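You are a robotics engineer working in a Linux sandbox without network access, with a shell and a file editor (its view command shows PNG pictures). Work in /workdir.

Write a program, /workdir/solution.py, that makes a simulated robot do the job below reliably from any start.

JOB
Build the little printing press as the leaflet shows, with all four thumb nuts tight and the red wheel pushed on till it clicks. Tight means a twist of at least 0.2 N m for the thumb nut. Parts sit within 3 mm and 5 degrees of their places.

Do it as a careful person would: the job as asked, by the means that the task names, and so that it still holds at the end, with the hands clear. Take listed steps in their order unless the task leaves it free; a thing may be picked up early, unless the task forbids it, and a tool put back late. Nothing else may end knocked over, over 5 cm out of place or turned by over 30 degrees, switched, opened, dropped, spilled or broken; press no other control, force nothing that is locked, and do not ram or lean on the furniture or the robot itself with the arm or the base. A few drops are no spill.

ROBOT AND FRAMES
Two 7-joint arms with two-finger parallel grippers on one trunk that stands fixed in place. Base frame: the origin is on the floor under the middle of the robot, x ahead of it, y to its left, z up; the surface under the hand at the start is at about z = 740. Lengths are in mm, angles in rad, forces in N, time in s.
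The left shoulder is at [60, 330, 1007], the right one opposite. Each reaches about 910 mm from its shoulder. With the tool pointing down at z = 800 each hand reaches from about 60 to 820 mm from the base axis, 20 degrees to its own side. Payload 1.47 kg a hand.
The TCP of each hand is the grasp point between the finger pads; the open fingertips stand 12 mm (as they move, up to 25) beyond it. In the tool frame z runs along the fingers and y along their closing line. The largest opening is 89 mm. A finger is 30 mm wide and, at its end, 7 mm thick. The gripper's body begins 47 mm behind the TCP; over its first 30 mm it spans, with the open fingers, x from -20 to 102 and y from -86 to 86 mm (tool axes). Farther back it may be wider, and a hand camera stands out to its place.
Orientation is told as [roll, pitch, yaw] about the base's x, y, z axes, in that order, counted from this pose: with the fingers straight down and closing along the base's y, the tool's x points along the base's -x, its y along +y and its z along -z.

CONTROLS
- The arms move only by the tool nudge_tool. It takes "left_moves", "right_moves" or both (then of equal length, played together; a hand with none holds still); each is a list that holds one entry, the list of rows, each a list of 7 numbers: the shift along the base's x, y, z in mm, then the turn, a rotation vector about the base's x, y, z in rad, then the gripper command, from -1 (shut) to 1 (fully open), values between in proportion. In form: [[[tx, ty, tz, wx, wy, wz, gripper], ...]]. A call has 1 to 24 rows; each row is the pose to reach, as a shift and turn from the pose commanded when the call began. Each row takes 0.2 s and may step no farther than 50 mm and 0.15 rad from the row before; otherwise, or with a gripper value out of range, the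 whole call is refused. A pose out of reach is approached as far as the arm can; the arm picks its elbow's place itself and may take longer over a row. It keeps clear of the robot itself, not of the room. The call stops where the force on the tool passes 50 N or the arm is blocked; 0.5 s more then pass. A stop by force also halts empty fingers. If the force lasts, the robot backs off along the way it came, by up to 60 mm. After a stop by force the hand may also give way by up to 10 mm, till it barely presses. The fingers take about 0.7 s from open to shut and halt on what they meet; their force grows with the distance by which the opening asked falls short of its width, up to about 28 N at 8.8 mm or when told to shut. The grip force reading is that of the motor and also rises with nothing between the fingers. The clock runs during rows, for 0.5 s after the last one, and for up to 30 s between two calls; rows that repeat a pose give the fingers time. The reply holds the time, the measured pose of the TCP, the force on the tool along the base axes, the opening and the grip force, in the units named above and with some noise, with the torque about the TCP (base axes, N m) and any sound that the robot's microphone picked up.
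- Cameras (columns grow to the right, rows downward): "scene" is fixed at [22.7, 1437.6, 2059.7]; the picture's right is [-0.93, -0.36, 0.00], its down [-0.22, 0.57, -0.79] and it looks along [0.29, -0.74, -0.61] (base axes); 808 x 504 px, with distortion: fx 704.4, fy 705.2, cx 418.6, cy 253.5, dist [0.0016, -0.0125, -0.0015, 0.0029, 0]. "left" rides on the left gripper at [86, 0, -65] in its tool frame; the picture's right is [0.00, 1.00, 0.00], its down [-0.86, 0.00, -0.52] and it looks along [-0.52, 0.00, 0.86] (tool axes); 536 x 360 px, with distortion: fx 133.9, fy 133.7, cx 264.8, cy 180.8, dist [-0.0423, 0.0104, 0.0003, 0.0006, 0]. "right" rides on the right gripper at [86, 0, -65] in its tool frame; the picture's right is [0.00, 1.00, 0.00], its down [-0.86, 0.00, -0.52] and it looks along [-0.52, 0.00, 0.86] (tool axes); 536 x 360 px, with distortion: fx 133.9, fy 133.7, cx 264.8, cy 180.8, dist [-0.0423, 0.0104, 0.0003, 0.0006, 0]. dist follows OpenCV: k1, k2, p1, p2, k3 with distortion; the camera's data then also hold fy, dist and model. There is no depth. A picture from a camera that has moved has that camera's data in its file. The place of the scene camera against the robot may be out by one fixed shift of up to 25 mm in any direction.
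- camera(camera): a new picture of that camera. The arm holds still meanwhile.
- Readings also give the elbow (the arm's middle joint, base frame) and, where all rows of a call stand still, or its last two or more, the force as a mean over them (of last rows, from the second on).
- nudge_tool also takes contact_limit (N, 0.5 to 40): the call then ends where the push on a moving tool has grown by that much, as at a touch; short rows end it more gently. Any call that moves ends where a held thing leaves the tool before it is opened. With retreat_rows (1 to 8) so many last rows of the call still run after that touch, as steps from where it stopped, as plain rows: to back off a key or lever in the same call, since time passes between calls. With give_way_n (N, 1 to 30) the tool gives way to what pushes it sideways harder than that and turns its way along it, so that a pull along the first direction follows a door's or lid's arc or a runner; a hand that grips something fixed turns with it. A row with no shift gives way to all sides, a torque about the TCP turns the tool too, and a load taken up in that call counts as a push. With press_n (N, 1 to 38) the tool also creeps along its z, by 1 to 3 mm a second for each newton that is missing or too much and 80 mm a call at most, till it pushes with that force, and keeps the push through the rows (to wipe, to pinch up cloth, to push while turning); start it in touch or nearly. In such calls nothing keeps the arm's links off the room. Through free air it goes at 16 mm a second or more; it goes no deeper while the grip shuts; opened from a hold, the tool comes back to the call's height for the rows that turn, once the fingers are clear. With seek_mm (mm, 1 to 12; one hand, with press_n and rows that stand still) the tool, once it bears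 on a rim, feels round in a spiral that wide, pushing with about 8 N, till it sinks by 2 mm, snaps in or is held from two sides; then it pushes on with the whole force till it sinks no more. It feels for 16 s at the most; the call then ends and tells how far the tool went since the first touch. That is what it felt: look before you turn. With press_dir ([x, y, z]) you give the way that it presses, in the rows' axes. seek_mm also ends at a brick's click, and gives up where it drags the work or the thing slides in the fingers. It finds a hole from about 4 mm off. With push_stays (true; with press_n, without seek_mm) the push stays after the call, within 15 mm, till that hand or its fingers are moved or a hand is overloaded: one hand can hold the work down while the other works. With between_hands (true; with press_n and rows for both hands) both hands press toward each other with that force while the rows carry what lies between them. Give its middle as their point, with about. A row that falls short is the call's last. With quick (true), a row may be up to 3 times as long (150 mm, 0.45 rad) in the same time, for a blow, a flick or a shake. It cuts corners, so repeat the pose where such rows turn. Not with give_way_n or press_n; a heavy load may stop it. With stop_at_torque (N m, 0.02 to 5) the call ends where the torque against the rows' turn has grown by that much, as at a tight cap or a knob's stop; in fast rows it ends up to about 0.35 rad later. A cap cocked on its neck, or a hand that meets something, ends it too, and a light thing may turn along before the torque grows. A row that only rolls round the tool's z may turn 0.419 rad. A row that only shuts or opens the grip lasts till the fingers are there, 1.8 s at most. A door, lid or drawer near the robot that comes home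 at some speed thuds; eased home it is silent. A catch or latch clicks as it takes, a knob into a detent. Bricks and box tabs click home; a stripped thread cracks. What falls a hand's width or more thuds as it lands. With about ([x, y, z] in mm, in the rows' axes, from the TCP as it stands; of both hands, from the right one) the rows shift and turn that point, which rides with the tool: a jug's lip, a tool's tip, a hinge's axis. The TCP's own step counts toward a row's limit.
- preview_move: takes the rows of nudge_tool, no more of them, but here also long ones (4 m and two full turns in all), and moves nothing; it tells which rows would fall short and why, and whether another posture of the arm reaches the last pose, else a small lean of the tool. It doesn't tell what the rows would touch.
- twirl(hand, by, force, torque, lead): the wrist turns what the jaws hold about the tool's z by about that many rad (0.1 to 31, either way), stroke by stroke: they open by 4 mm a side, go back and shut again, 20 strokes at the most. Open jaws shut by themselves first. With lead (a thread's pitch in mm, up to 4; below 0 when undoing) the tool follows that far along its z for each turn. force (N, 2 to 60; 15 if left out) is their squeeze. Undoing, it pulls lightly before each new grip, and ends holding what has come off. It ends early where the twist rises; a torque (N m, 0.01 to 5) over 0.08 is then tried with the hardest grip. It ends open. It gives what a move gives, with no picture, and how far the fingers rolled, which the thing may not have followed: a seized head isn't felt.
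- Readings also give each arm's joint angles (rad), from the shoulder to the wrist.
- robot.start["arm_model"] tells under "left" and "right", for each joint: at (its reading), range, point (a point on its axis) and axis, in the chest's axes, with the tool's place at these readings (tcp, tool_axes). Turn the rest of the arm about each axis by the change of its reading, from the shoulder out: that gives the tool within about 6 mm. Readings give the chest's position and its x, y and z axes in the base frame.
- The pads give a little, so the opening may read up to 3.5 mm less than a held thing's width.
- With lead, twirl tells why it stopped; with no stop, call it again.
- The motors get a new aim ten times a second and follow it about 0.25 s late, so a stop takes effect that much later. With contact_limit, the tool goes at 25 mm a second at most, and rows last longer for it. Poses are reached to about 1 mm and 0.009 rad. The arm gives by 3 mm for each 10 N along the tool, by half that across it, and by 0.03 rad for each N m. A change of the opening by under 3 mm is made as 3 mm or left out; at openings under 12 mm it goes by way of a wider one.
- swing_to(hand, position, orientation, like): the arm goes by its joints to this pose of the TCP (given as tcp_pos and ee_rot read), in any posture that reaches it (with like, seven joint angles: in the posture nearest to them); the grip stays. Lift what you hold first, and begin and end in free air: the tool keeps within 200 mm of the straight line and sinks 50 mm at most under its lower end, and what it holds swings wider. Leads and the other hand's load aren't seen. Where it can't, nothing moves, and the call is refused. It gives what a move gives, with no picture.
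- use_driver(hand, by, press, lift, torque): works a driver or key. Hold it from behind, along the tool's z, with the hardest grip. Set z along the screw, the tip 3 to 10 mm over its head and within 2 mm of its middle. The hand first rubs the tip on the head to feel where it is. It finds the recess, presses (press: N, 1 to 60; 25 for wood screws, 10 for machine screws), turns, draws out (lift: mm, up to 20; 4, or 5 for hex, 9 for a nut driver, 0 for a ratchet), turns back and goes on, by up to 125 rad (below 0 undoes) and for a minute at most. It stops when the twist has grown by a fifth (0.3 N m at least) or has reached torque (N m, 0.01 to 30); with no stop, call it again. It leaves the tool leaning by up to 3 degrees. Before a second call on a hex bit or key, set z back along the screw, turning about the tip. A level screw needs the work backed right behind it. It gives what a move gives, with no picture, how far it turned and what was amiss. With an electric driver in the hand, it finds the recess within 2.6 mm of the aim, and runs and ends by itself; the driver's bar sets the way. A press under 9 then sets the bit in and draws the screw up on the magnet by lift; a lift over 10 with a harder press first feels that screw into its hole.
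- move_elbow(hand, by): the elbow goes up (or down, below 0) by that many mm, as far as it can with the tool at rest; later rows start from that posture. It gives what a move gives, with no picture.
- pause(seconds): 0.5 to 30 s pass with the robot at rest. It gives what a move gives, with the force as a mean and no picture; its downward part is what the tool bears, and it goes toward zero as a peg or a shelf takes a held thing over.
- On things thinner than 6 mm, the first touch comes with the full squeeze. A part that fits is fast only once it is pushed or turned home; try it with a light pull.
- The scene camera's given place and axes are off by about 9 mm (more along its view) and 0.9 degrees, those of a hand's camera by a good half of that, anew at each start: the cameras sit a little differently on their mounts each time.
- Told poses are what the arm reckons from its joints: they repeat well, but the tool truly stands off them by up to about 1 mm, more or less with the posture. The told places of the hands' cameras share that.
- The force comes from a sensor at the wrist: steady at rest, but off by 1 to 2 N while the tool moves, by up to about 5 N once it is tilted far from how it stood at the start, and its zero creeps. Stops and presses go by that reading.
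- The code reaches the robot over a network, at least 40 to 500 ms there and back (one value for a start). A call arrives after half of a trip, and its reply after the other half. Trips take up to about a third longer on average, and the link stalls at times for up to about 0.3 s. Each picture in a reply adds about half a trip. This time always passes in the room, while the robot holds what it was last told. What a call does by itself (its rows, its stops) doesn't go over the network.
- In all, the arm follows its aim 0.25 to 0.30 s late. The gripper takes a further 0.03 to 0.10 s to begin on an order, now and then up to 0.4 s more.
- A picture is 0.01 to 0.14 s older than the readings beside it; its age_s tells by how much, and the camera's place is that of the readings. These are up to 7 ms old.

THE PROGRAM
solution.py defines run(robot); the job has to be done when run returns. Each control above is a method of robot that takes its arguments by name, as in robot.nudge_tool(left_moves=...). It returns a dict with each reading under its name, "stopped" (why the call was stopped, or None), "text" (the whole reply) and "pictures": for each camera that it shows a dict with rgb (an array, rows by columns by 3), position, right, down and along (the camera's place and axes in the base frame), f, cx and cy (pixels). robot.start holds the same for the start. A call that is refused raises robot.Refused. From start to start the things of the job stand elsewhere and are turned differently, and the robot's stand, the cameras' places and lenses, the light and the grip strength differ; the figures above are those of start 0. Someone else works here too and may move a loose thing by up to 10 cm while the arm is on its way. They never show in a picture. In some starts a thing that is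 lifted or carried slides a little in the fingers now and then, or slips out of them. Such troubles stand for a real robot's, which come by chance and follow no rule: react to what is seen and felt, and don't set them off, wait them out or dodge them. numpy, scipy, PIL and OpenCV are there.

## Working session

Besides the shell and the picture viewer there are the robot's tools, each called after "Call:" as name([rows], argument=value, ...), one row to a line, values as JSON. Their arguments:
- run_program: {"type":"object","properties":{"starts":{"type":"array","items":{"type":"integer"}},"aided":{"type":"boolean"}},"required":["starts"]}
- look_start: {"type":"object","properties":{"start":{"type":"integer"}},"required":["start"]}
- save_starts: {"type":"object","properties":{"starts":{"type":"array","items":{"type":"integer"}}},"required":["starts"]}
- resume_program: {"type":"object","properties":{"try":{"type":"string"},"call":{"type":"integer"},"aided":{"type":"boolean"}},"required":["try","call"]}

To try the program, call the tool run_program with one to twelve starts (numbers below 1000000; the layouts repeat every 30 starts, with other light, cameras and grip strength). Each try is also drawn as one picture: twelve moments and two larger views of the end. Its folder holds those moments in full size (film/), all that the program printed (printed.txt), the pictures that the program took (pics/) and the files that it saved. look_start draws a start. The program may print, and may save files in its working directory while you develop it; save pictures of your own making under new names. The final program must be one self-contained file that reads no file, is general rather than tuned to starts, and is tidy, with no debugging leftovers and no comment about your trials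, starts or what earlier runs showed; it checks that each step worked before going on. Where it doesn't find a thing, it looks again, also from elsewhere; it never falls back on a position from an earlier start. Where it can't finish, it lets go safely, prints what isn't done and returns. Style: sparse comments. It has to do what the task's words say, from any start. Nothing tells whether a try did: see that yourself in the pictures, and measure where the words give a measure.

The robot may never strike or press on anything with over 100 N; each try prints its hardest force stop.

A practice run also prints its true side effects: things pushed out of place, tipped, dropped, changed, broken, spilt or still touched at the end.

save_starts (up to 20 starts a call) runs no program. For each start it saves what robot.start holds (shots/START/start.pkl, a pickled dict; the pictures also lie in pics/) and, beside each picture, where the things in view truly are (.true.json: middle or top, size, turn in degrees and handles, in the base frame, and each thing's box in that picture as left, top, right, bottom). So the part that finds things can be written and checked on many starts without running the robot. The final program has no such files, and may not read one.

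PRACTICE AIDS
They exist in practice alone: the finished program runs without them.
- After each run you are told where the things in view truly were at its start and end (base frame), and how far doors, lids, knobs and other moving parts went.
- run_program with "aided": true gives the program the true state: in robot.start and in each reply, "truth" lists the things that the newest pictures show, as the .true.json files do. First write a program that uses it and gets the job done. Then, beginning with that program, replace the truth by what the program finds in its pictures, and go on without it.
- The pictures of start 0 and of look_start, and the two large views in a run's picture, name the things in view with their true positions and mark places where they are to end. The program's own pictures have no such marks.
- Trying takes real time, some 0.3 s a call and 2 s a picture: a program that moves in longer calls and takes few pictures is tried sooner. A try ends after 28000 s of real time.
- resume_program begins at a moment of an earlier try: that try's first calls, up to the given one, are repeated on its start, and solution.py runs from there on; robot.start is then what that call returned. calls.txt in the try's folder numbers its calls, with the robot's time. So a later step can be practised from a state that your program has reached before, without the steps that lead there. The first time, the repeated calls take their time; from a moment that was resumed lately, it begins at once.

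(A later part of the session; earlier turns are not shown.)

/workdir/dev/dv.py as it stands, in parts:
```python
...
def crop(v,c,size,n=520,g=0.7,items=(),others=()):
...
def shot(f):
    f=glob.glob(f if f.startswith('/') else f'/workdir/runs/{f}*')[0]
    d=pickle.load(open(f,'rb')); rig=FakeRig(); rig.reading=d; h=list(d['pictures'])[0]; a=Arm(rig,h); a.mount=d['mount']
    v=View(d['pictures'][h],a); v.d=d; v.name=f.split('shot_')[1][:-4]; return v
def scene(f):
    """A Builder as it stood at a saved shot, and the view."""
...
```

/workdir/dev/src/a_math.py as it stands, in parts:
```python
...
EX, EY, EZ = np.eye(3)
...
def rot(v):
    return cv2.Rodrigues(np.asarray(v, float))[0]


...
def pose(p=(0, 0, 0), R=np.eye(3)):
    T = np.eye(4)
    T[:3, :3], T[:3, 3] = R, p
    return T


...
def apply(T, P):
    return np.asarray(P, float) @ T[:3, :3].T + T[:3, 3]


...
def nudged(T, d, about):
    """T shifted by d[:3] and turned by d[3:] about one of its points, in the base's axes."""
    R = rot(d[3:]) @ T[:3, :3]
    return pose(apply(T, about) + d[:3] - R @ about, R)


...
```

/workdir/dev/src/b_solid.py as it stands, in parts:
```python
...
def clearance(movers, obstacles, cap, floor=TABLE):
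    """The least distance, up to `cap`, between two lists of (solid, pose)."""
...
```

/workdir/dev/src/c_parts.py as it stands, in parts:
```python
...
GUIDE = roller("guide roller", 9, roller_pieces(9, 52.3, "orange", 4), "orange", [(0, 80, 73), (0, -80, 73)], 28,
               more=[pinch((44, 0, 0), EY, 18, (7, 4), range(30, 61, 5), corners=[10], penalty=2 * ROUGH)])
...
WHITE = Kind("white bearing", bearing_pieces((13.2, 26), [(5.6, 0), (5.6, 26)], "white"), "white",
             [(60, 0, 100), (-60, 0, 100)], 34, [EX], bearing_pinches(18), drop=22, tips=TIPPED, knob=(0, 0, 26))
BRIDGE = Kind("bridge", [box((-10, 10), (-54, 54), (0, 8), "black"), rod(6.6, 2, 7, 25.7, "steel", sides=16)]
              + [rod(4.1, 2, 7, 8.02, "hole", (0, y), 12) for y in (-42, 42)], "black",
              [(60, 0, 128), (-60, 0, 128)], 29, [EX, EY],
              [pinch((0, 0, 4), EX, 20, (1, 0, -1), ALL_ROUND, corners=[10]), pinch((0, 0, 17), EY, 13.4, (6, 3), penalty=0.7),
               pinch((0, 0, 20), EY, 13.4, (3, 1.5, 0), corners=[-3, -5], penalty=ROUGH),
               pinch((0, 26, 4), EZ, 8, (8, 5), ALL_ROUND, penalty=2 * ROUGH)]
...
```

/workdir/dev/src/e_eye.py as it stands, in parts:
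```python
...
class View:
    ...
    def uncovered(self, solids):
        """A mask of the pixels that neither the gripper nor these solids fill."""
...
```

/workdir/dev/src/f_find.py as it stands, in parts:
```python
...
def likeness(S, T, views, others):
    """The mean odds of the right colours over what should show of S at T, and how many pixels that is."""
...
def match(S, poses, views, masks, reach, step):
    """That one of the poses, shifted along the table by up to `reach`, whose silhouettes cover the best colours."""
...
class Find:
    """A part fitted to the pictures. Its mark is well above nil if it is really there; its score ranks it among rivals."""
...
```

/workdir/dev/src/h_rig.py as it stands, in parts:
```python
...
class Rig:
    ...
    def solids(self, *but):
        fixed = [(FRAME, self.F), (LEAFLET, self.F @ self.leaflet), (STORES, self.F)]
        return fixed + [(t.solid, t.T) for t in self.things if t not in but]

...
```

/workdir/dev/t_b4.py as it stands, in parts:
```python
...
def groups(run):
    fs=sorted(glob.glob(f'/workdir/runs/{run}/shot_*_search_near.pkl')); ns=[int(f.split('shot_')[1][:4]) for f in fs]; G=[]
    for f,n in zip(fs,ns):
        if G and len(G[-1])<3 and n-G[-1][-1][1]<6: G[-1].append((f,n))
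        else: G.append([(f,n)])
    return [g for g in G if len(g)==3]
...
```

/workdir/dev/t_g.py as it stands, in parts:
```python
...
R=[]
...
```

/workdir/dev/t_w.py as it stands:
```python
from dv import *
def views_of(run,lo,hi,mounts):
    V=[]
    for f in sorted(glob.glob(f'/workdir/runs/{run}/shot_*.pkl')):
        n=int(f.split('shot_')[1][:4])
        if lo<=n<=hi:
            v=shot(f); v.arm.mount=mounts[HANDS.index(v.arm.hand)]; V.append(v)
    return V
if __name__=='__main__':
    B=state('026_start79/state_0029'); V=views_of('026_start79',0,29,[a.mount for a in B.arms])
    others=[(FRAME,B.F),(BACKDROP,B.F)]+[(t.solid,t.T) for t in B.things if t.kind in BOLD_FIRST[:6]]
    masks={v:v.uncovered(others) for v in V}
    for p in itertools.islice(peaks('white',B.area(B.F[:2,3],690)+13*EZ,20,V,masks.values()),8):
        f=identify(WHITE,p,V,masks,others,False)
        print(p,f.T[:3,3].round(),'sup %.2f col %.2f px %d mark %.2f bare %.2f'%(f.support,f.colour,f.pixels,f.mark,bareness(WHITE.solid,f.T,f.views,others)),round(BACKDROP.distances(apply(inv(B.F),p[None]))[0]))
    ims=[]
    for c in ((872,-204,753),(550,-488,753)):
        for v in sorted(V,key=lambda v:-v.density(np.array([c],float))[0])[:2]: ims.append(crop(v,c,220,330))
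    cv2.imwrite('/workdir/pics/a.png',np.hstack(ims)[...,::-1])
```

```bash
cd /workdir/dev; sed -n 152,226p ../runs/037_start1104/log.txt | cut -c1-160; grep -h -A2 "gauge" ../runs/04[012]*/log.txt | grep -B1 "push_home white" | grep gauge | awk '{print $0}' | sed 's/.*gauge//' | tr -d '[]' | awk '{printf "%s ", $3}'; echo; grep -h -A3 "push_home white" ../runs/04[012]*/log.txt | grep creep | sed 's/.*creep//' | tr -d '[]' | awk '{printf "%s ", $3}'; sed -n 1,238p src/d_arm.py
```

```text
 263    630 mount white bearing 0
 263    630   take <right white bearing@[ 638. -524.  753.] w18.7 gap43 d19 [  -0.   -0. -133.]->[ -0.   0. -90.]>
 266    635     examine 0.56 [ 1.   1.5 -0.8 -0.   0.  -0.2] 
 267    641     creep [ 0.  -0.1  0.1] [ 0.2  0.  -0.2] 
 269    644     held gap 18.9 
 269    644   set_in <right white bearing@[ 639. -523.  752.] w18.7 gap43 d19 [  -0.    0. -134.]->[ -0.   0. -90.]> 0
 272    651     load 0.7 [-0.5 -0.3 -0.2  0.   0.1 -0. ] 
 272    651     frame [ 0.3 -0.1 -0.2]
 275    657     creep [ 0.2 -0.5 -0.2] [ 0.  -0.1  0.1] 
 278    661 frame [0.5 0.  0.4]
 278    661 gauge [-0.2 -0.2 -0.9] 0.87 2.6 
 278    661 push_home white bearing@[ 709. -150.  853.]
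 278    661   push right [   0.   -5. -180.]
 281    670   creep [ 0.   0.2 -0. ] [ 0.  -0.4  0. ] 
 290    685   !! Trouble the white bearing does not go home
 291    685 frame [ 0.8 -0.4  0.1]
 291    685 gauge [-0.6 -0.1 -0.3] 0.75 1.9 
 291    685 push_home white bearing@[ 709. -150.  853.]
 291    685   push right [   0.   -5. -180.]
 293    690   creep [-0.2  0.4 -0.7] [-0.2  0.1  0.2] 
 302    706   !! Trouble the white bearing does not go home
 303    706 frame [ 0.8 -0.5 -0.1]
 303    706 gauge [-0.8 -0.  -0.6] 0.72 1.7 
 303    706 push_home white bearing@[ 709. -150.  853.]
 303    706   push right [ -2.  -5. -20.]
 305    712   swing right
 307    717   creep [-0.2  0.1  0.8] [0.2 0.  0.1] 
 317    734   !! Trouble the white bearing does not go home
 318    734 frame [-1.  -0.3 -0.5]
 318    734 gauge [ 0.5 -0.  -0.6] 0.86 2.3 
 318    734 push_home white bearing@[ 709. -150.  853.]
 318    734   push right [   0.  -40. -180.]
 320    741   swing right
 322    746   creep [-0.2  0.   0.5] [-0.2 -0.2 -0.2] 
 332    763   !! Trouble the white bearing does not go home
 336    771 swing right
 338    773 frame [-0.5 -0.1 -0.1]
 338    773 gauge [0.2 0.1 0. ] 0.8 2.3 
 338    773 push_home white bearing@[ 709. -150.  853.]
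 338    773   push left [  0. -35.   0.]
 342    786   creep [0.2 0.2 2.4] [-0.8  0.5  2.8] 
 350    799   pushed
 350    799 slide top roller@[ 645. -149.  848.] 10
 350    799   take <right top roller@[ 645. -149.  848.] w40 gap64 d64 [ -0.  -5. 180.]->[ -0.  -5. 180.]> 0
 354    816     creep [-0.7  0.2  0.1] [-0.1 -0.2  0.3] 
 355    817     held gap 40.0 
 361    831   slid [  1.3   0.2 108. ] 
 361    831 mount white bearing 1
 361    831   take <right white bearing@[ 579. -374.  754.] w18.7 gap43 d19 [   0.   -0. -172.]->[ -0.   0. -90.]>
 364    835     examine 0.56 [ 1.   0.4 -0.5 -0.   0.  -0.2] 
 365    841     creep [-0.9  0.2 -1.3] [-0.1  0.2 -0.5] 
 367    845     held gap 18.9 
 367    845   set_in <right white bearing@[ 580. -373.  753.] w18.7 gap43 d19 [   0.   -0. -172.]->[ -0.   0. -90.]> 1
 370    852     load 0.67 [ 0.2 -0.4  0.2  0.  -0.  -0. ] 
 370    852     frame [0.2 0.4 0.2]
 373    857     creep [ 0.8 -0.   9.1] [-0.1 -0.1  0.2] STOP
 375    864     creep [-0.6 -0.1 -0.6] [-0.6  0.   0.5] 
 378    868 frame [0.3 0.3 0.2]
 378    868 gauge [-0.5 -0.1 -0.7] 0.75 2.5 
 378    868 push_home white bearing@[ 589. -149.  853.]
 378    868   push right [   0.    5. -180.]
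 381    877   creep [-0.2 -0.2 -0.3] [0.2 0.  0.2] 
 390    892   !! Trouble the white bearing does not go home
 391    892 frame [ 1.2 -0.9 -0.6]
 391    892 gauge [-0.4 -0.1 -0.5] 0.74 1.7 
 391    892 push_home white bearing@[ 589. -149.  853.]
 391    892   push right [   0.  -20. -180.]
 393    898   creep [-0.   0.2  0.4] [ 0.4 -0.1  0.1] 
 401    912   !! Trouble the white bearing does not go home
 405    920 frame [-0.6 -0.3 -0. ]
 405    920 gauge [ 0.5 -0.3 -0.6] 0.64 1.5 
 405    920 push_home white bearing@[ 589. -149.  853.]
 405    920   push left [   0.  -15. -180.]
 407    927   swing left
 409    932   creep [ 0.2 -0.2  1.9] [-0.7  0.7  2.9] 
-0.2 -0.8 -0.4 2. -0.5 -0.3 -0.4 -0.9 6.5 -0.1 -0.6 -0.6 -0.8 -1. 5.3 0.4 -0.5 0.1 5.4 -0.6 -0.3 -0.8 3.6 -0.4 -1.5 0.4 -0.3 -0.9 6.2 -1.3 0. -0.3 -0.6 -0.9 -0.6 -0. 4.8 0.3 -2.3 -0.1 3.5 0.1 -0. -0.5 0.5 0.2 0.5 -0.3 0. -0.4 5.1 -0.9 -1.1 -0.3 0.1 -0.2 0.3 -0.6 0.5 -0.1 2.4 -0.4 -0.7 -0.4 -0.2 -0.5 -0. -0.8 -0.3 -0.5 
0.8 0.7 2.6 2.5 2.2 2.2 2.2 2.1 2.1 1.4 2.1 1.8 2.2 2.2 0.9 1. 2.2 2.1 1.7 1.5 2.1 2. 1.1 1.1 2.2 1.9 0.9 2. 1.4 3. 1.4 1.4 1.8 1.8 2.1 2. 2.2 2.2 1.9 2.3 2.1 1.8 2.4 2.3 2. 1.9 1.9 2. 1.9 1.9 2. 1.8 1.9 1.9 0.9 0.9 1.8 1.6 2.2 2.3 1.6 1.7 2. 1.9 2. 1.8 1.9 1.5 2.2 2. 

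# ---------------------------------------------------------------- arms

class Trouble(Exception):
    """A step did not go as planned."""


class Stuck(Exception):
    """The job can't go on."""


def stance(T):
    """A tool pose as position, lean (a level rotation vector) and yaw."""
    axis = np.cross(-EZ, T[:3, 2])
    lean = unit(axis) * np.arctan2(np.linalg.norm(axis), -T[2, 2])
    return np.r_[T[:3, 3], lean[:2], heading(rot(-lean) @ T[:3, :3] @ DOWN)]


def tool_pose(s):
    return pose(s[:3], rot((s[3], s[4], 0)) @ rot(EZ * s[5]) @ DOWN)


def alike(tools, T, angle):
    """How nearly these tool poses are turned like T, from 0 to 1."""
    return np.exp(-(np.abs(tools[:, :3, :3] - T[:3, :3]).max((1, 2)) / angle) ** 2)


def spread(way, pace):
    """Poses along straight legs between stances, each leg eased in and out."""
    poses = []
    for a, b in zip(way, way[1:]):
        d = b - a
        size = max(np.linalg.norm(d[:3]) / 48, (np.linalg.norm(d[3:5]) + abs(d[5])) / 0.145) / pace
        if size > 1e-3:
            steps = np.ones(int(size) + 2 if size > 0.3 else 1)
            steps[[0, -1]] = 0.5
            poses += [tool_pose(a + d * s) for s in np.cumsum(steps) / steps.sum()]
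    return poses


class Arm:
    def __init__(self, rig, hand):
        self.rig, self.hand = rig, hand
        model, chest = rig.reading["arm_model"][hand], vec(*rig.reading["chest position"])
        self.zero, self.limits = np.array(model["at"]), np.array(model["range"])
        self.pivots, self.axes = np.array(model["point"]) + chest, unit(np.array(model["axis"]))
        self.tool = pose(np.array(model["tcp"]) + chest, np.array(model["tool_axes"]).T)
        self.shoulder = self.pivots[0]
        self.side = np.sign(self.shoulder[1])
        self.aim, self.asked, self.load, self.mount, self.shunned = self.T, OPEN, None, np.eye(4), []

    def get(self, name):
        return np.array(self.rig.reading[f"{self.hand}_{name}"], float)

    @property
    def T(self):
        return pose(self.get("tcp_pos"), Rotation.from_euler("xyz", self.get("ee_rot")).as_matrix() @ DOWN)

    @property
    def q(self):
        return self.get("joint angles")

    @property
    def gap(self):
        return float(np.clip(self.get("finger_gap"), 0, OPEN))

    @property
    def force(self):
        return self.get("force")

    def chain(self, q):
        R, t, axes, pivots = np.eye(3), np.zeros(3), [], []
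        for axis, pivot, angle in zip(self.axes, self.pivots, q - self.zero):
            axes.append(R @ axis)
            pivots.append(R @ pivot + t)
            turn = rot(axis * angle)
            t, R = t + R @ (pivot - turn @ pivot), R @ turn
        return pose(t, R) @ self.tool, np.array(axes), np.array(pivots)

    def stretch(self, T):
        """How far the wrist would be from the shoulder."""
        back = T[..., :3, 3] - 246.8 * T[..., :3, 2] - self.shoulder
        along = np.sum(back * T[..., :3, 2], -1)
        return np.hypot(along, np.sqrt(np.maximum(np.sum(back ** 2, -1) - along ** 2, 0)) - 76)

    def spans(self, tools):
        """Which of these tool poses are neither too far nor, as the hand rises from them, too near."""
        stretches = [self.stretch(shifted(tools, h * EZ)) for h in (0, 60, 120, 180)]
        return (stretches[0] <= REACH) & (np.min(stretches, 0) > 222)

    def aversion(self, tools):
        """A cost for tool poses like those at which something has failed."""
        return sum((0.6 * alike(tools, T, 0.4) * (np.linalg.norm(tools[:, :2, 3] - T[:2, 3], axis=1) < 60)
                    for T in self.shunned), np.zeros(len(tools)))

    def solve(self, q, T, free=1.0):
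        """The least joint motion that brings the tool to T, as the robot would make it."""
        scale = vec(1e-3, 1e-3, 1e-3, 0.3, 0.3, 0.3)
        for _ in range(10):
            now, axes, pivots = self.chain(q)
            error = np.r_[T[:3, 3] - now[:3, 3], cv2.Rodrigues(T[:3, :3] @ now[:3, :3].T)[0][:, 0]] * scale
            if np.abs(error).max() < 5e-4:
                return q, np.linspace(pivots[4], pivots[3], 10)
            J = np.vstack([np.cross(axes, now[:3, 3] - pivots).T, axes.T]) * scale[:, None] * free
            q = q + J.T @ np.linalg.solve(J @ J.T + 1e-5 * np.eye(6), error)
        return q, None

    def follow(self, q, poses, obstacles=()):
        """The joint angles after these poses, or None if the arm can't follow them."""
        low, high = np.minimum(self.limits[:, 0] + 0.07, self.q - 0.1), np.maximum(self.limits[:, 1] - 0.07, self.q + 0.1)
        for T in poses:
            q, forearm = self.solve(q, T)
            if forearm is None or np.any(q < low) or np.any(q > high) \
                    or not 250 < np.linalg.norm(forearm[0] - self.shoulder) < REACH + 3:
                return None
            lowest = forearm[:, 2].min() - TABLE
            if lowest < 80 or lowest < 300 and any(B.distance(apply(inv(TB), forearm), 80) < 70 for B, TB in obstacles):
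                return None
        return q

    def upright(self, T, obstacles=()):
        """Joint angles for this pose with the elbow on top, or None."""
        s = stance(T)
        q = vec(np.arctan2(s[1] - self.shoulder[1], s[0] - self.shoulder[0]), 0.2, 0, 1.6, 0, 1.0, 0)
        seed, axes, _ = self.chain(q)
        q[6] = np.sign(axes[6, 2]) * wrap(s[5] - stance(seed)[5])
        a = stance(self.chain(q)[0])
        s[5] = a[5] + wrap(s[5] - a[5])
        for share in (0.35, 0.7, 1.0):
            q, _ = self.solve(q, tool_pose(a + (s - a) * share), vec(1, 1, 0, 1, 1, 1, 1))
        q[6] = wrap(q[6])
        return self.follow(q, [T], obstacles)

    def reaches(self, poses, obstacles=()):
        """Whether the arm can stand at the first of these poses and go on through the others."""
        q = self.upright(poses[0], obstacles)
        end = None if q is None else self.follow(q, poses[1:], obstacles)
        return end is not None and max(abs(q[6]), abs(end[6])) < 2.85

    def raised(self, s, height):
        s = np.r_[s[:2], max(height, s[2]), s[3:]]
        for _ in range(40):
            if self.stretch(tool_pose(s)) <= REACH:
                break
            s[:2] -= 5 * unit(s[:2] - self.shoulder[:2])
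        return s

    def climb(self, s, height):
        """Stances from s up to this height, as straight up as the arm's reach allows."""
        way = [self.raised(s, h) for h in np.linspace(s[2], height, 9)]
        straight = sum(np.all(w[:2] == s[:2]) for w in way)
        return [s] + [way[k] for k in sorted({max(straight - 1, 0), min(straight + 2, 8), 8})]

    def route(self, here, q, goal, room, obstacles):
        """Poses that lead to `goal` with `room` to spare, and the joints there."""
        a, b = stance(here), stance(goal)
        turn = wrap(b[5] - a[5])
        ends = [(here[:3, 3], min(room(here), 3.5) - 1.5), (goal[:3, 3], np.clip(room(goal), 1, 3.5) - 1.5)]
        yaws = (a[5] + turn, a[5] + turn - np.copysign(2 * np.pi, turn))
        for (margin, slope), b[5] in itertools.product([(12, 0.3), (5, 0.05)], yaws):
            for rise in (None, 0, 30, 60, 100, 150, 210):
                height = max(a[2], b[2]) + (rise or 0)
                way = [a, b] if rise is None else self.climb(a, height) + self.climb(b, height)[::-1]
                if all(room(T) >= min([margin] + [r + slope * max(0, np.linalg.norm(T[:2, 3] - p[:2]) - 8) for p, r in ends])
                       for T in spread(way, margin / 36)):
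                    poses = spread(way, min(margin / 12, 0.7 if self.load else 1.0))
                    after = self.follow(q, poses, obstacles)
                    if after is not None:
                        return poses, after
                    if rise:
                        break
        return None

    def drive(self, poses, room):
        """Follows a route, slowly and by touch where there is little room."""
        narrow = [room(T) < 8 for T in (self.T, *poses)]
        for slow, leg in itertools.groupby(range(len(poses)), lambda k: narrow[k] or narrow[k + 1]):
            if not self.send([poses[k] for k in leg], **({"contact_limit": 15} if slow else {})):
                return False
        return True

    def send(self, poses, gaps=None, sprung=False, **mode):
        """Runs rows through these poses; False if they were cut short. A hand that is held up goes back.

        The rows count from where the tool is or, if it is `sprung` by what it bears on, from its last aim."""
        origin, done, idle = self.aim if sprung else self.T, 0, self.force
        gaps = np.broadcast_to(self.asked if gaps is None else gaps, len(poses))
        if poses and apart(origin, poses[0])[1] > 0.145:
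            poses, gaps = [origin @ pose(R=rot(rotvec((inv(origin) @ poses[0])[:3, :3]) / 2)), *poses], [gaps[0], *gaps]
        while done < len(poses):
            count = sum(1 for _ in itertools.takewhile(lambda T: apart(T, origin)[1] < 2.6, poses[done:done + 24]))
            way = [origin, *poses[done:done + count]]
            reply = self.nudge(way, gaps[done:], **mode)
            origin, done = way[-1], done + count
            if reply["stopped"] or "out of reach" in reply["text"]:
                return False
            if apart(self.T, origin)[0] > 5 and np.linalg.norm(self.force) > np.linalg.norm(idle) + 12:
                self.nudge(way[::-1], [self.asked] * count)
                self.shunned.append(origin)
                raise Trouble("the hand was held up")
        return True

    def nudge(self, way, gaps, **mode):
        rows = [np.r_[(T - way[0])[:3, 3], rotvec(T[:3, :3] @ way[0][:3, :3].T), np.clip(2 * gap / OPEN - 1, -1, 1)].tolist()
                for T, gap in zip(way[1:], gaps)]
        reply = self.rig.call("nudge_tool", **{f"{self.hand}_moves": [rows]}, **mode)
        self.aim, self.asked = self.T if reply["stopped"] else way[-1], float(gaps[len(rows) - 1])
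        self.check_load()
        return reply

    def check_load(self):
        if self.load and abs(self.gap - self.load.width) > 3:
            raise Trouble(f"the {self.load.kind.name} slipped")

    def line(self, *goals, pace=0.6, hold=1, sprung=False, **mode):
        way = np.array([stance(T) for T in (self.aim if sprung else self.T, *goals)])
        way[:, 5] = np.unwrap(way[:, 5])
        return self.send(spread(way, pace) + [goals[-1]] * hold, sprung=sprung, **mode)

    def creep(self, *goals, limit=4, sprung=False):
        """Goes slowly through these poses till something is touched; tells how far it stays off the last."""
        self.line(*goals, pace=0.06, sprung=sprung, contact_limit=limit)
        return apart(self.T, goals[-1])[0]

    def jaws(self, gap):
        self.load = None
        self.send([self.T], gap)

    def swing(self, T):
        """Goes to T by the joints, ending with the elbow on top; False if the robot finds no way."""
        try:
            self.rig.call("swing_to", hand=self.hand, position=T[:3, 3].tolist(), like=self.upright(T).tolist(),
                          orientation=Rotation.from_matrix(T[:3, :3] @ DOWN).as_euler("xyz").tolist())
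        except Trouble:
            return False
        self.check_load()
        return True
```

```bash
cd /workdir/dev; cp -r src src_old9; cat ed.py; cat xres.py; for s in 1137 1100 1143 1098 1118 1129; do echo "=== $s"; grep -n -A14 "DROP" ../runs/045_start$s/log.txt | tail -16 | cut -c1-230; done
```

```text
def sub(p,*pairs):
    p='/workdir/dev/'+p; s=open(p).read()
    for a,b in pairs:
        assert s.count(a)==1,(p,a,s.count(a)); s=s.replace(a,b)
    open(p,'w').write(s)
def swap(p,a,b,new):
    p='/workdir/dev/'+p; s=open(p).read(); i=s.index(a); j=s.index(b,i) if b else len(s); open(p,'w').write(s[:i]+new+s[j:])
def restore(robot,path):
    d=pickle.load(open(path,'rb')); K={k.name:k for k in KINDS}
    class Fake: start=d['reading']
    B=Builder(Fake); B.robot=robot; B.reading.update(robot.start); B.leaflet=d['leaflet']; B.F=d['F']; X['rig']=B; X['calls']=int(path[-8:-4])
    for n,T,seat in d['things']: t=Thing(K[n],T); t.seat=seat; B.things.append(t)
    B.rests=[(K[n].rest,T) for n,T in d['rests']]; B.slots=[(K[n],T) for n,T in d['slots']]; B.open=[(K[n],s) for n,s in d['open']]
    for a,m,g in zip(B.arms,d['mounts'],d['asked']): a.mount=m; a.asked=g
    B.busy=d['busy'] and B.arms[HANDS.index(d['busy'])]
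    return B
def carry_on(B,n=99):
    try:
        while B.open and n:
            B.persist(B.fit,*B.open[0]); B.open.pop(0); n-=1
    except Stuck as e: print('stuck',e)
    log('end')
=== 1137
56: 113    281 DROP guide roller@[623. -76. 915.]
57- 113    281 forget guide roller@[623. -76. 915.]
58- 113    281 search_near [623. -76.]
59- 119    294   swing right
60- 123    300   near [623. -76.] [] missing ['guide roller']
61- 123    300 TRUE [([650.0, -20.0, 813.0], 90), ([622.0, -80.0, 830.0], 94)]
62- 123    300 mount guide roller 1
63- 123    300   search
64- 131    318     swing right
65- 157    368     swing left
66- 165    382     swing left
67- 174    398     swing right
68- 180    406     search_near [240. 130.]
69- 182    413       swing left
70- 188    425       near [240. 130.] [] missing ['guide roller']
=== 1100
58: 116    280 DROP guide roller@[627. -66. 917.]
59- 116    280 forget guide roller@[627. -66. 917.]
60- 116    280 search_near [627. -66.]
61- 121    288   swing left
62- 125    294   near [627. -66.] ['thumb nut@[526. -66. 747.] lie0 truth-est [ 0.1 -0.6 -0.5]', 'guide roller@[696. -53. 788.] lie0 truth-est [-11.6 -10.6  28. ]'] missing []
63- 125    294 TRUE [([650.0, -20.0, 813.0], 90), ([684.0, -64.0, 816.0], 117)]
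64- 125    294 mount guide roller 1
65- 125    294   shift
66- 125    294   make_room guide roller@[696. -53. 788.]
67- 125    294   drag guide roller@[696. -53. 788.]
68- 125    294     drag plan None None
69- 125    294   rake guide roller@[696. -53. 788.]
70- 125    294   forget guide roller@[696. -53. 788.] True
71- 125    294   !! Trouble no guide roller can be taken
72- 125    294 search_near [696. -53.]
=== 1143
81: 151    374 DROP guide roller@[644. -44. 915.]
82- 151    374 forget guide roller@[644. -44. 915.]
83- 151    374 search_near [644. -44.]
84- 154    378   swing left
85- 160    387   near [644. -44.] [] missing ['guide roller']
86- 160    387 TRUE [([650.0, -20.0, 813.0], 90), ([647.0, -50.0, 829.0], 87)]
87- 160    387 mount guide roller 1
88- 160    387   search
89- 174    414     swing left
90- 193    450     swing right
91- 212    480     search_near [199. 598.]
92- 214    489       swing left
93- 223    510       near [199. 598.] [] missing ['guide roller']
94- 223    510     search_near [240. 130.]
95- 225    516       swing left
=== 1098
120: 223    564 DROP guide roller@[646.  -2. 916.]
121- 223    564 forget guide roller@[646.  -2. 916.]
122- 223    564 search_near [646.  -2.]
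123- 228    572   swing left
124- 232    579   near [646.  -2.] ['guide roller@[670.  95. 788.] lie0 truth-est [-0.5 -0.3  1.2]'] missing []
125- 232    579 TRUE [([760.0, 76.0, 749.0], 90), ([670.0, 95.0, 789.0], 90)]
126- 232    579 mount guide roller 0
127- 232    579   take <left guide roller@[670.  95. 788.] w18 gap28 d0 [ -0.  -6. -93.]->[ -0.   0. 180.]>
128- 235    587     swing left
129- 237    590     examine 0.42 [-0.4 -0.2  0.1 -0.   0.   0.5] truth-est [-0.1 -0.1  1.1]
130- 238    595     creep [0.1 0.4 0. ] [-0.3 -0.4  0. ] 
131- 240    598     held gap 17.8 truth-est [ 0.9 -0.1 29.1]
132- 240    598   set_in <left guide roller@[670.  95. 788.] w18 gap28 d0 [ -0.  -6. -92.]->[ -0.   0. 180.]> 0
133- 246    609     load 0.63 [-0.4  0.2 -0.1 -0.  -0.6  0.2] truth-est [0.8 0.4 1. ]
134- 246    609     frame [ 0.1 -0.   0.3]
=== 1118
--
169: 289    656 DROP bridge@[ 629. -143.  921.]
170- 289    656 forget bridge@[ 629. -143.  921.]
171- 289    656 search_near [ 629. -143.]
172- 296    666   near [ 629. -143.] [] missing ['bridge']
173- 296    666 TRUE [([710.0, -150.0, 881.0], 0), ([631.0, -98.0, 862.0], 24)]
174- 296    666 mount bridge 1
175- 296    666   search
176- 310    701     swing left
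177- 324    740     swing left
178- 336    759     swing left
179- 340    767     swing left
180- 342    770     swing right
181- 354    788     search_near [240. 130.]
182- 356    811       swing left
183- 362    824       near [240. 130.] [] missing ['bridge']
=== 1129
--
148: 262    550 DROP white bearing@[664. -12. 908.]
149- 262    550 forget white bearing@[664. -12. 908.]
150- 262    550 search_near [664. -12.]
151- 269    560   near [664. -12.] ['white bearing@[658. -13. 848.] lie81 truth-est [ 5.1 -1.2 -6.5]', 'thumb nut@[566.  42. 748.] lie0 truth-est [-0.6  0.4 -0.6]'] missing []
152- 269    560 TRUE [([663.0, -14.0, 841.0], 0), ([760.0, -50.0, 853.0], 1)]
153- 269    560 slide top roller@[696. -50. 848.] 10
154- 269    560   take <right top roller@[696. -50. 848.] w40 gap64 d64 [ -0.  -5. 180.]->[ -0.  -5. 180.]> 0
155- 271    569     swing left
156- 275    581     creep [-0.2  0.1  0.5] [ 0.   0.1 -0.2] 
157- 276    582     held gap 39.9 truth-est [1.5 0.1 0.1]
158- 282    594   slid [  0.6  -0.3 108. ] truth-est [-0.8  0.1  0.1]
159- 282    594 mount white bearing 1
160- 282    594   shift
161- 282    594   make_room white bearing@[658. -13. 848.]
162- 282    594   drag white bearing@[658. -13. 848.]
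```

```bash
cd /workdir/dev; export OMP_NUM_THREADS=1 OPENBLAS_NUM_THREADS=1; cat > t_c6.py <<'E'
from dv import *
from t_b4 import groups
CASES=[('045_start1137',123,(622,-80,830),GUIDE),('045_start1100',125,(684,-64,816),GUIDE),('045_start1143',160,(647,-50,829),GUIDE),('045_start1118',296,(631,-98,862),BRIDGE),('045_start1129',269,(663,-14,841),WHITE)]
def case(run,n):
    g=[g for g in groups(run) if g[-1][1]==n][0]
    return scene(g[0][0][len('/workdir/runs/'):])[0],[shot(f) for f,_ in g]
if __name__=='__main__':
    rows=[]
    for run,n,c,k in CASES:
        B,V=case(run,n); rows.append(np.vstack([crop(v,c,190,300) for v in V]))
    cv2.imwrite('/tmp/a.png',np.hstack(rows)[...,::-1])
E
python t_c6.py
```

```text
(no output)
```

View /tmp/a.png

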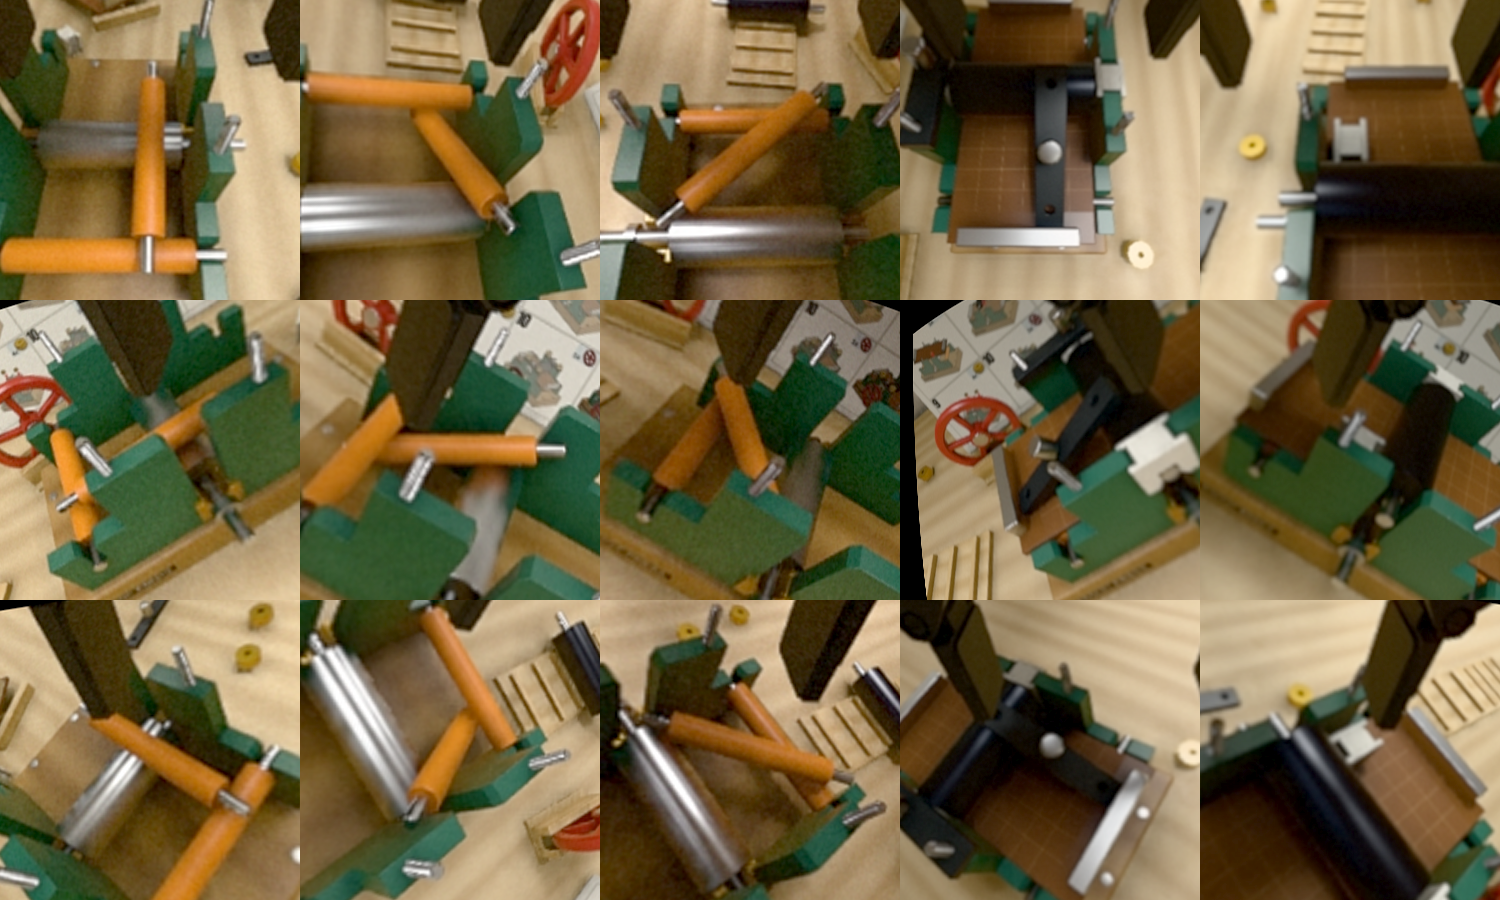

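```bash
cd /workdir/dev; export OMP_NUM_THREADS=1 OPENBLAS_NUM_THREADS=1; cat > t_c7.py <<'E'
from t_c6 import *
def perched(kind,F,views,others):
    S=kind.solid
    masks=[view.uncovered([(B,TB) for B,TB in others if kind.stuff in B.stuff]) for view in views]
    out=[]
    lies=kind.lies[:2]
    for z in range(55,150,13):
        turns=[rot(EZ*yaw)@rot(np.cross(EZ,lie[:,np.argmax(S.high-S.low)])*tilt)@lie for lie in lies for tilt in (0,0.25,0.5) for yaw in np.radians(range(0,360 if tilt or not kind.flips else 180,12))]
        poses=[pose(F[:3,3]+z*EZ-R@S.middle,R) for R in turns]
        T=match(S,poses,views,masks,120,S.radius/18)
        f=Find(kind,T,views,others,3 if kind.rest else 15)
        out.append((z,T,f))
    return out
if __name__=='__main__':
  for run,n,c,k in CASES[:4]:
    B,V=case(run,n); t0=time.time(); o=perched(k,B.F,V,B.solids()); print(run,c,round(time.time()-t0,1))
    for z,T,f in o: print('  ',z,(apply(T,k.solid.middle)-c).round(),(apply(f.T,k.solid.middle)-c).round(),'sup %.2f col %.2f px %d mark %.2f'%(f.support,f.colour,f.pixels,f.mark),'clear %.1f'%clearance([(k.solid,f.T)],B.solids(),10))
E
python t_c7.py
```

```text
045_start1137 (622, -80, 830) 1.2
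   55 [ -4. -12. -35.] [ -2.  -8. -29.] sup 0.33 col 2.58 px 1366 mark 0.13 clear -19.4
   68 [  0.  -1. -22.] [ -1.  -1. -16.] sup 0.36 col 2.33 px 2318 mark 0.16 clear -12.2
   81 [ 0.  3. -9.] [-0.  3. -3.] sup 0.46 col 2.37 px 3038 mark 0.26 clear -6.0
   94 [0. 3. 4.] [0. 3. 1.] sup 0.42 col 2.40 px 3174 mark 0.22 clear 0.3
   107 [ 0. 15. 17.] [ 1. 14. 13.] sup 0.22 col 1.28 px 4328 mark -0.07 clear 10.0
   120 [ 145. -138.   30.] [ 146. -138.   31.] sup 0.03 col -2.96 px 277 mark -1.12 clear 10.0
   133 [ 110. -138.   43.] [ 110. -138.   43.] sup 0.10 col -1.20 px 238 mark -0.69 clear 10.0
   146 [ 102. -126.   56.] [ 103. -126.   56.] sup 0.08 col -0.97 px 275 mark -0.66 clear 10.0
045_start1100 (684, -64, 816) 1.4
   55 [  5.  15. -21.] [-0. 10. -8.] sup 0.50 col 2.31 px 2075 mark 0.30 clear -8.0
   68 [ 1. 11. -8.] [-0. 10. -8.] sup 0.49 col 2.33 px 2081 mark 0.29 clear -7.9
   81 [-3.  3.  5.] [ 2. -1. -2.] sup 0.52 col 2.58 px 2356 mark 0.32 clear -5.9
   94 [-15.  -1.  18.] [-10.   2.  11.] sup 0.30 col 2.26 px 3124 mark 0.10 clear -8.3
   107 [-22.  -5.  31.] [-22.  -5.  33.] sup 0.24 col 1.09 px 3798 mark -0.10 clear -5.5
   120 [-34. -13.  44.] [-32. -11.  42.] sup 0.23 col 0.51 px 4196 mark -0.22 clear -2.9
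   133 [  84. -154.   57.] [  83. -154.   57.] sup 0.10 col -2.29 px 627 mark -0.91 clear 10.0
   146 [  84. -154.   70.] [  83. -153.   72.] sup 0.15 col -2.49 px 725 mark -0.90 clear 10.0
045_start1143 (647, -50, 829) 1.2
   55 [-13.  14. -34.] [ -7.   7. -17.] sup 0.28 col 1.68 px 2532 mark 0.07 clear -8.6
   68 [  3.  18. -21.] [  2.  15. -21.] sup 0.34 col 1.78 px 3113 mark 0.14 clear -8.8
   81 [-1.  6. -8.] [ 1.  2. -0.] sup 0.60 col 2.62 px 3878 mark 0.40 clear 0.1
   94 [3. 2. 5.] [1. 2. 1.] sup 0.38 col 2.46 px 3881 mark 0.18 clear -5.1
   107 [ 3. -6. 18.] [ 5. -2. 13.] sup 0.28 col 1.46 px 4675 mark 0.02 clear 0.8
   120 [ 117. -167.   31.] [ 116. -167.   31.] sup 0.04 col -2.06 px 590 mark -0.92 clear 10.0
   133 [ 121. -167.   44.] [ 121. -167.   44.] sup 0.00 col 1.00 px 0 mark -1.00 clear 10.0
   146 [ 101. -167.   57.] [ 101. -167.   57.] sup 0.00 col 1.00 px 0 mark -1.00 clear 10.0
045_start1118 (631, -98, 862) 3.7
   55 [-19. -45. -67.] [-18. -45. -67.] sup 0.00 col -3.00 px 4 mark -1.15 clear -15.5
   68 [ -3. -58. -54.] [ -3. -58. -54.] sup 0.00 col 1.00 px 0 mark -1.00 clear -17.8
   81 [ -3. -55. -41.] [ -3. -55. -41.] sup 0.00 col 1.00 px 0 mark -1.00 clear -16.0
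   94 [  3.  -8. -28.] [  1.  -9. -27.] sup 0.17 col 1.61 px 1081 mark -0.06 clear -17.1
   107 [  0.  -5. -15.] [  0.  -6. -14.] sup 0.20 col 2.07 px 2438 mark -0.00 clear -16.5
   120 [-3. -1. -2.] [-3. -2. -4.] sup 0.12 col 1.86 px 3876 mark -0.08 clear -3.4
   133 [-6. -5. 11.] [-7. -5. 11.] sup 0.10 col 1.53 px 4287 mark -0.14 clear 5.6
   146 [ 25. -36.  24.] [ 25. -40.  23.] sup 0.12 col 1.16 px 4105 mark -0.20 clear -3.7
```

```bash
cd /workdir/dev; export OMP_NUM_THREADS=1 OPENBLAS_NUM_THREADS=1; cat > t_c7.py <<'E'
from t_c6 import *
def perched(kind,F,views,others):
    S=kind.solid
    masks=[view.uncovered([(B,TB) for B,TB in others if kind.stuff in B.stuff]) for view in views]
    def merit(T):
        return np.prod(likeness(S,T,views,others))*(1+0.03*min(clearance([(S,T)],others,1)+1,0))
    turns=[rot(EZ*yaw)@rot(np.cross(EZ,lie[:,np.argmax(S.high-S.low)])*tilt)@lie for lie in kind.lies[:2] for tilt in (0,0.25,0.5) for yaw in np.radians(range(0,360,12))]
    rough=[match(S,[pose(F[:3,3]+z*EZ-R@S.middle,R) for R in turns],views,masks,120,S.radius/18) for z in range(55,150,13)]
    out=[]
    for T in sorted(rough,key=merit)[-2:]:
        T0=T; best=merit(T)
        for step in (6,6,3,3,1.5,1.5):
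            for d in np.vstack([np.eye(6),-np.eye(6)])*step/np.repeat([1,0.6*S.radius],3):
                M=nudged(T,d,S.middle)
                if (m:=merit(M))>best: best,T=m,M
        out.append((best,T0,T,Find(kind,T,views,others,2 if kind.rest else 10)))
    return out
if __name__=='__main__':
  ims=[]
  for run,n,c,k in CASES[:4]:
    B,V=case(run,n); t0=time.time(); o=perched(k,B.F,V,B.solids()); print(run,c,round(time.time()-t0,1))
    def mid(T): P=apply(T,k.solid.corners); return ((P.max(0)+P.min(0))/2-c).round()
    for z,T0,T,f in o: print('  ',round(z),mid(T0),mid(T),mid(f.T),np.degrees(np.arccos(f.T[2,2])).round(),'sup %.2f col %.2f px %d mark %.2f'%(f.support,f.colour,f.pixels,f.mark),'clear %.1f'%clearance([(k.solid,f.T)],B.solids(),10))
    f=max((x[3] for x in o),key=lambda f:f.score)
    ims.append(np.vstack([crop(v,c,170,330,items=[(k.solid,f.T)],others=B.solids()) for v in V]))
  cv2.imwrite('/tmp/a.png',np.hstack(ims)[...,::-1])
E
python t_c7.py
```

```text
045_start1137 (622, -80, 830) 2.6
   8325 [ 0.  3. -9.] [0. 5. 0.] [0. 3. 1.] 28.0 sup 0.43 col 2.33 px 3561 mark 0.23 clear 0.3
   8526 [0. 3. 4.] [ 0.  2. -0.] [-0.  0. -1.] 30.0 sup 0.52 col 2.49 px 3392 mark 0.32 clear -2.0
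045_start1100 (684, -64, 816) 2.6
   6227 [-3.  3.  5.] [-1. -4.  3.] [ 2. -1. -2.] 28.0 sup 0.58 col 2.67 px 2400 mark 0.38 clear -1.0
   6139 [-15.  -1.  18.] [-13.   2.  18.] [-5.  2.  9.] 16.0 sup 0.36 col 2.46 px 2846 mark 0.16 clear -7.9
045_start1143 (647, -50, 829) 2.5
   10163 [3. 2. 5.] [ 1. -1.  5.] [ 1.  2. -0.] 12.0 sup 0.60 col 2.63 px 3931 mark 0.40 clear 0.1
   10457 [-1.  6. -8.] [1. 2. 1.] [ 1.  2. -0.] 10.0 sup 0.59 col 2.61 px 3957 mark 0.39 clear 0.1
045_start1118 (631, -98, 862) 5.1
   9550 [-8. -9.  3.] [-5. -3. -2.] [-6. -3. -1.] 35.0 sup 0.16 col 2.14 px 4403 mark -0.04 clear -0.9
   10253 [ -5.  -5. -10.] [ 0. -4. -7.] [-0. -4. -9.] 24.0 sup 0.33 col 2.45 px 3950 mark 0.13 clear -0.3
```

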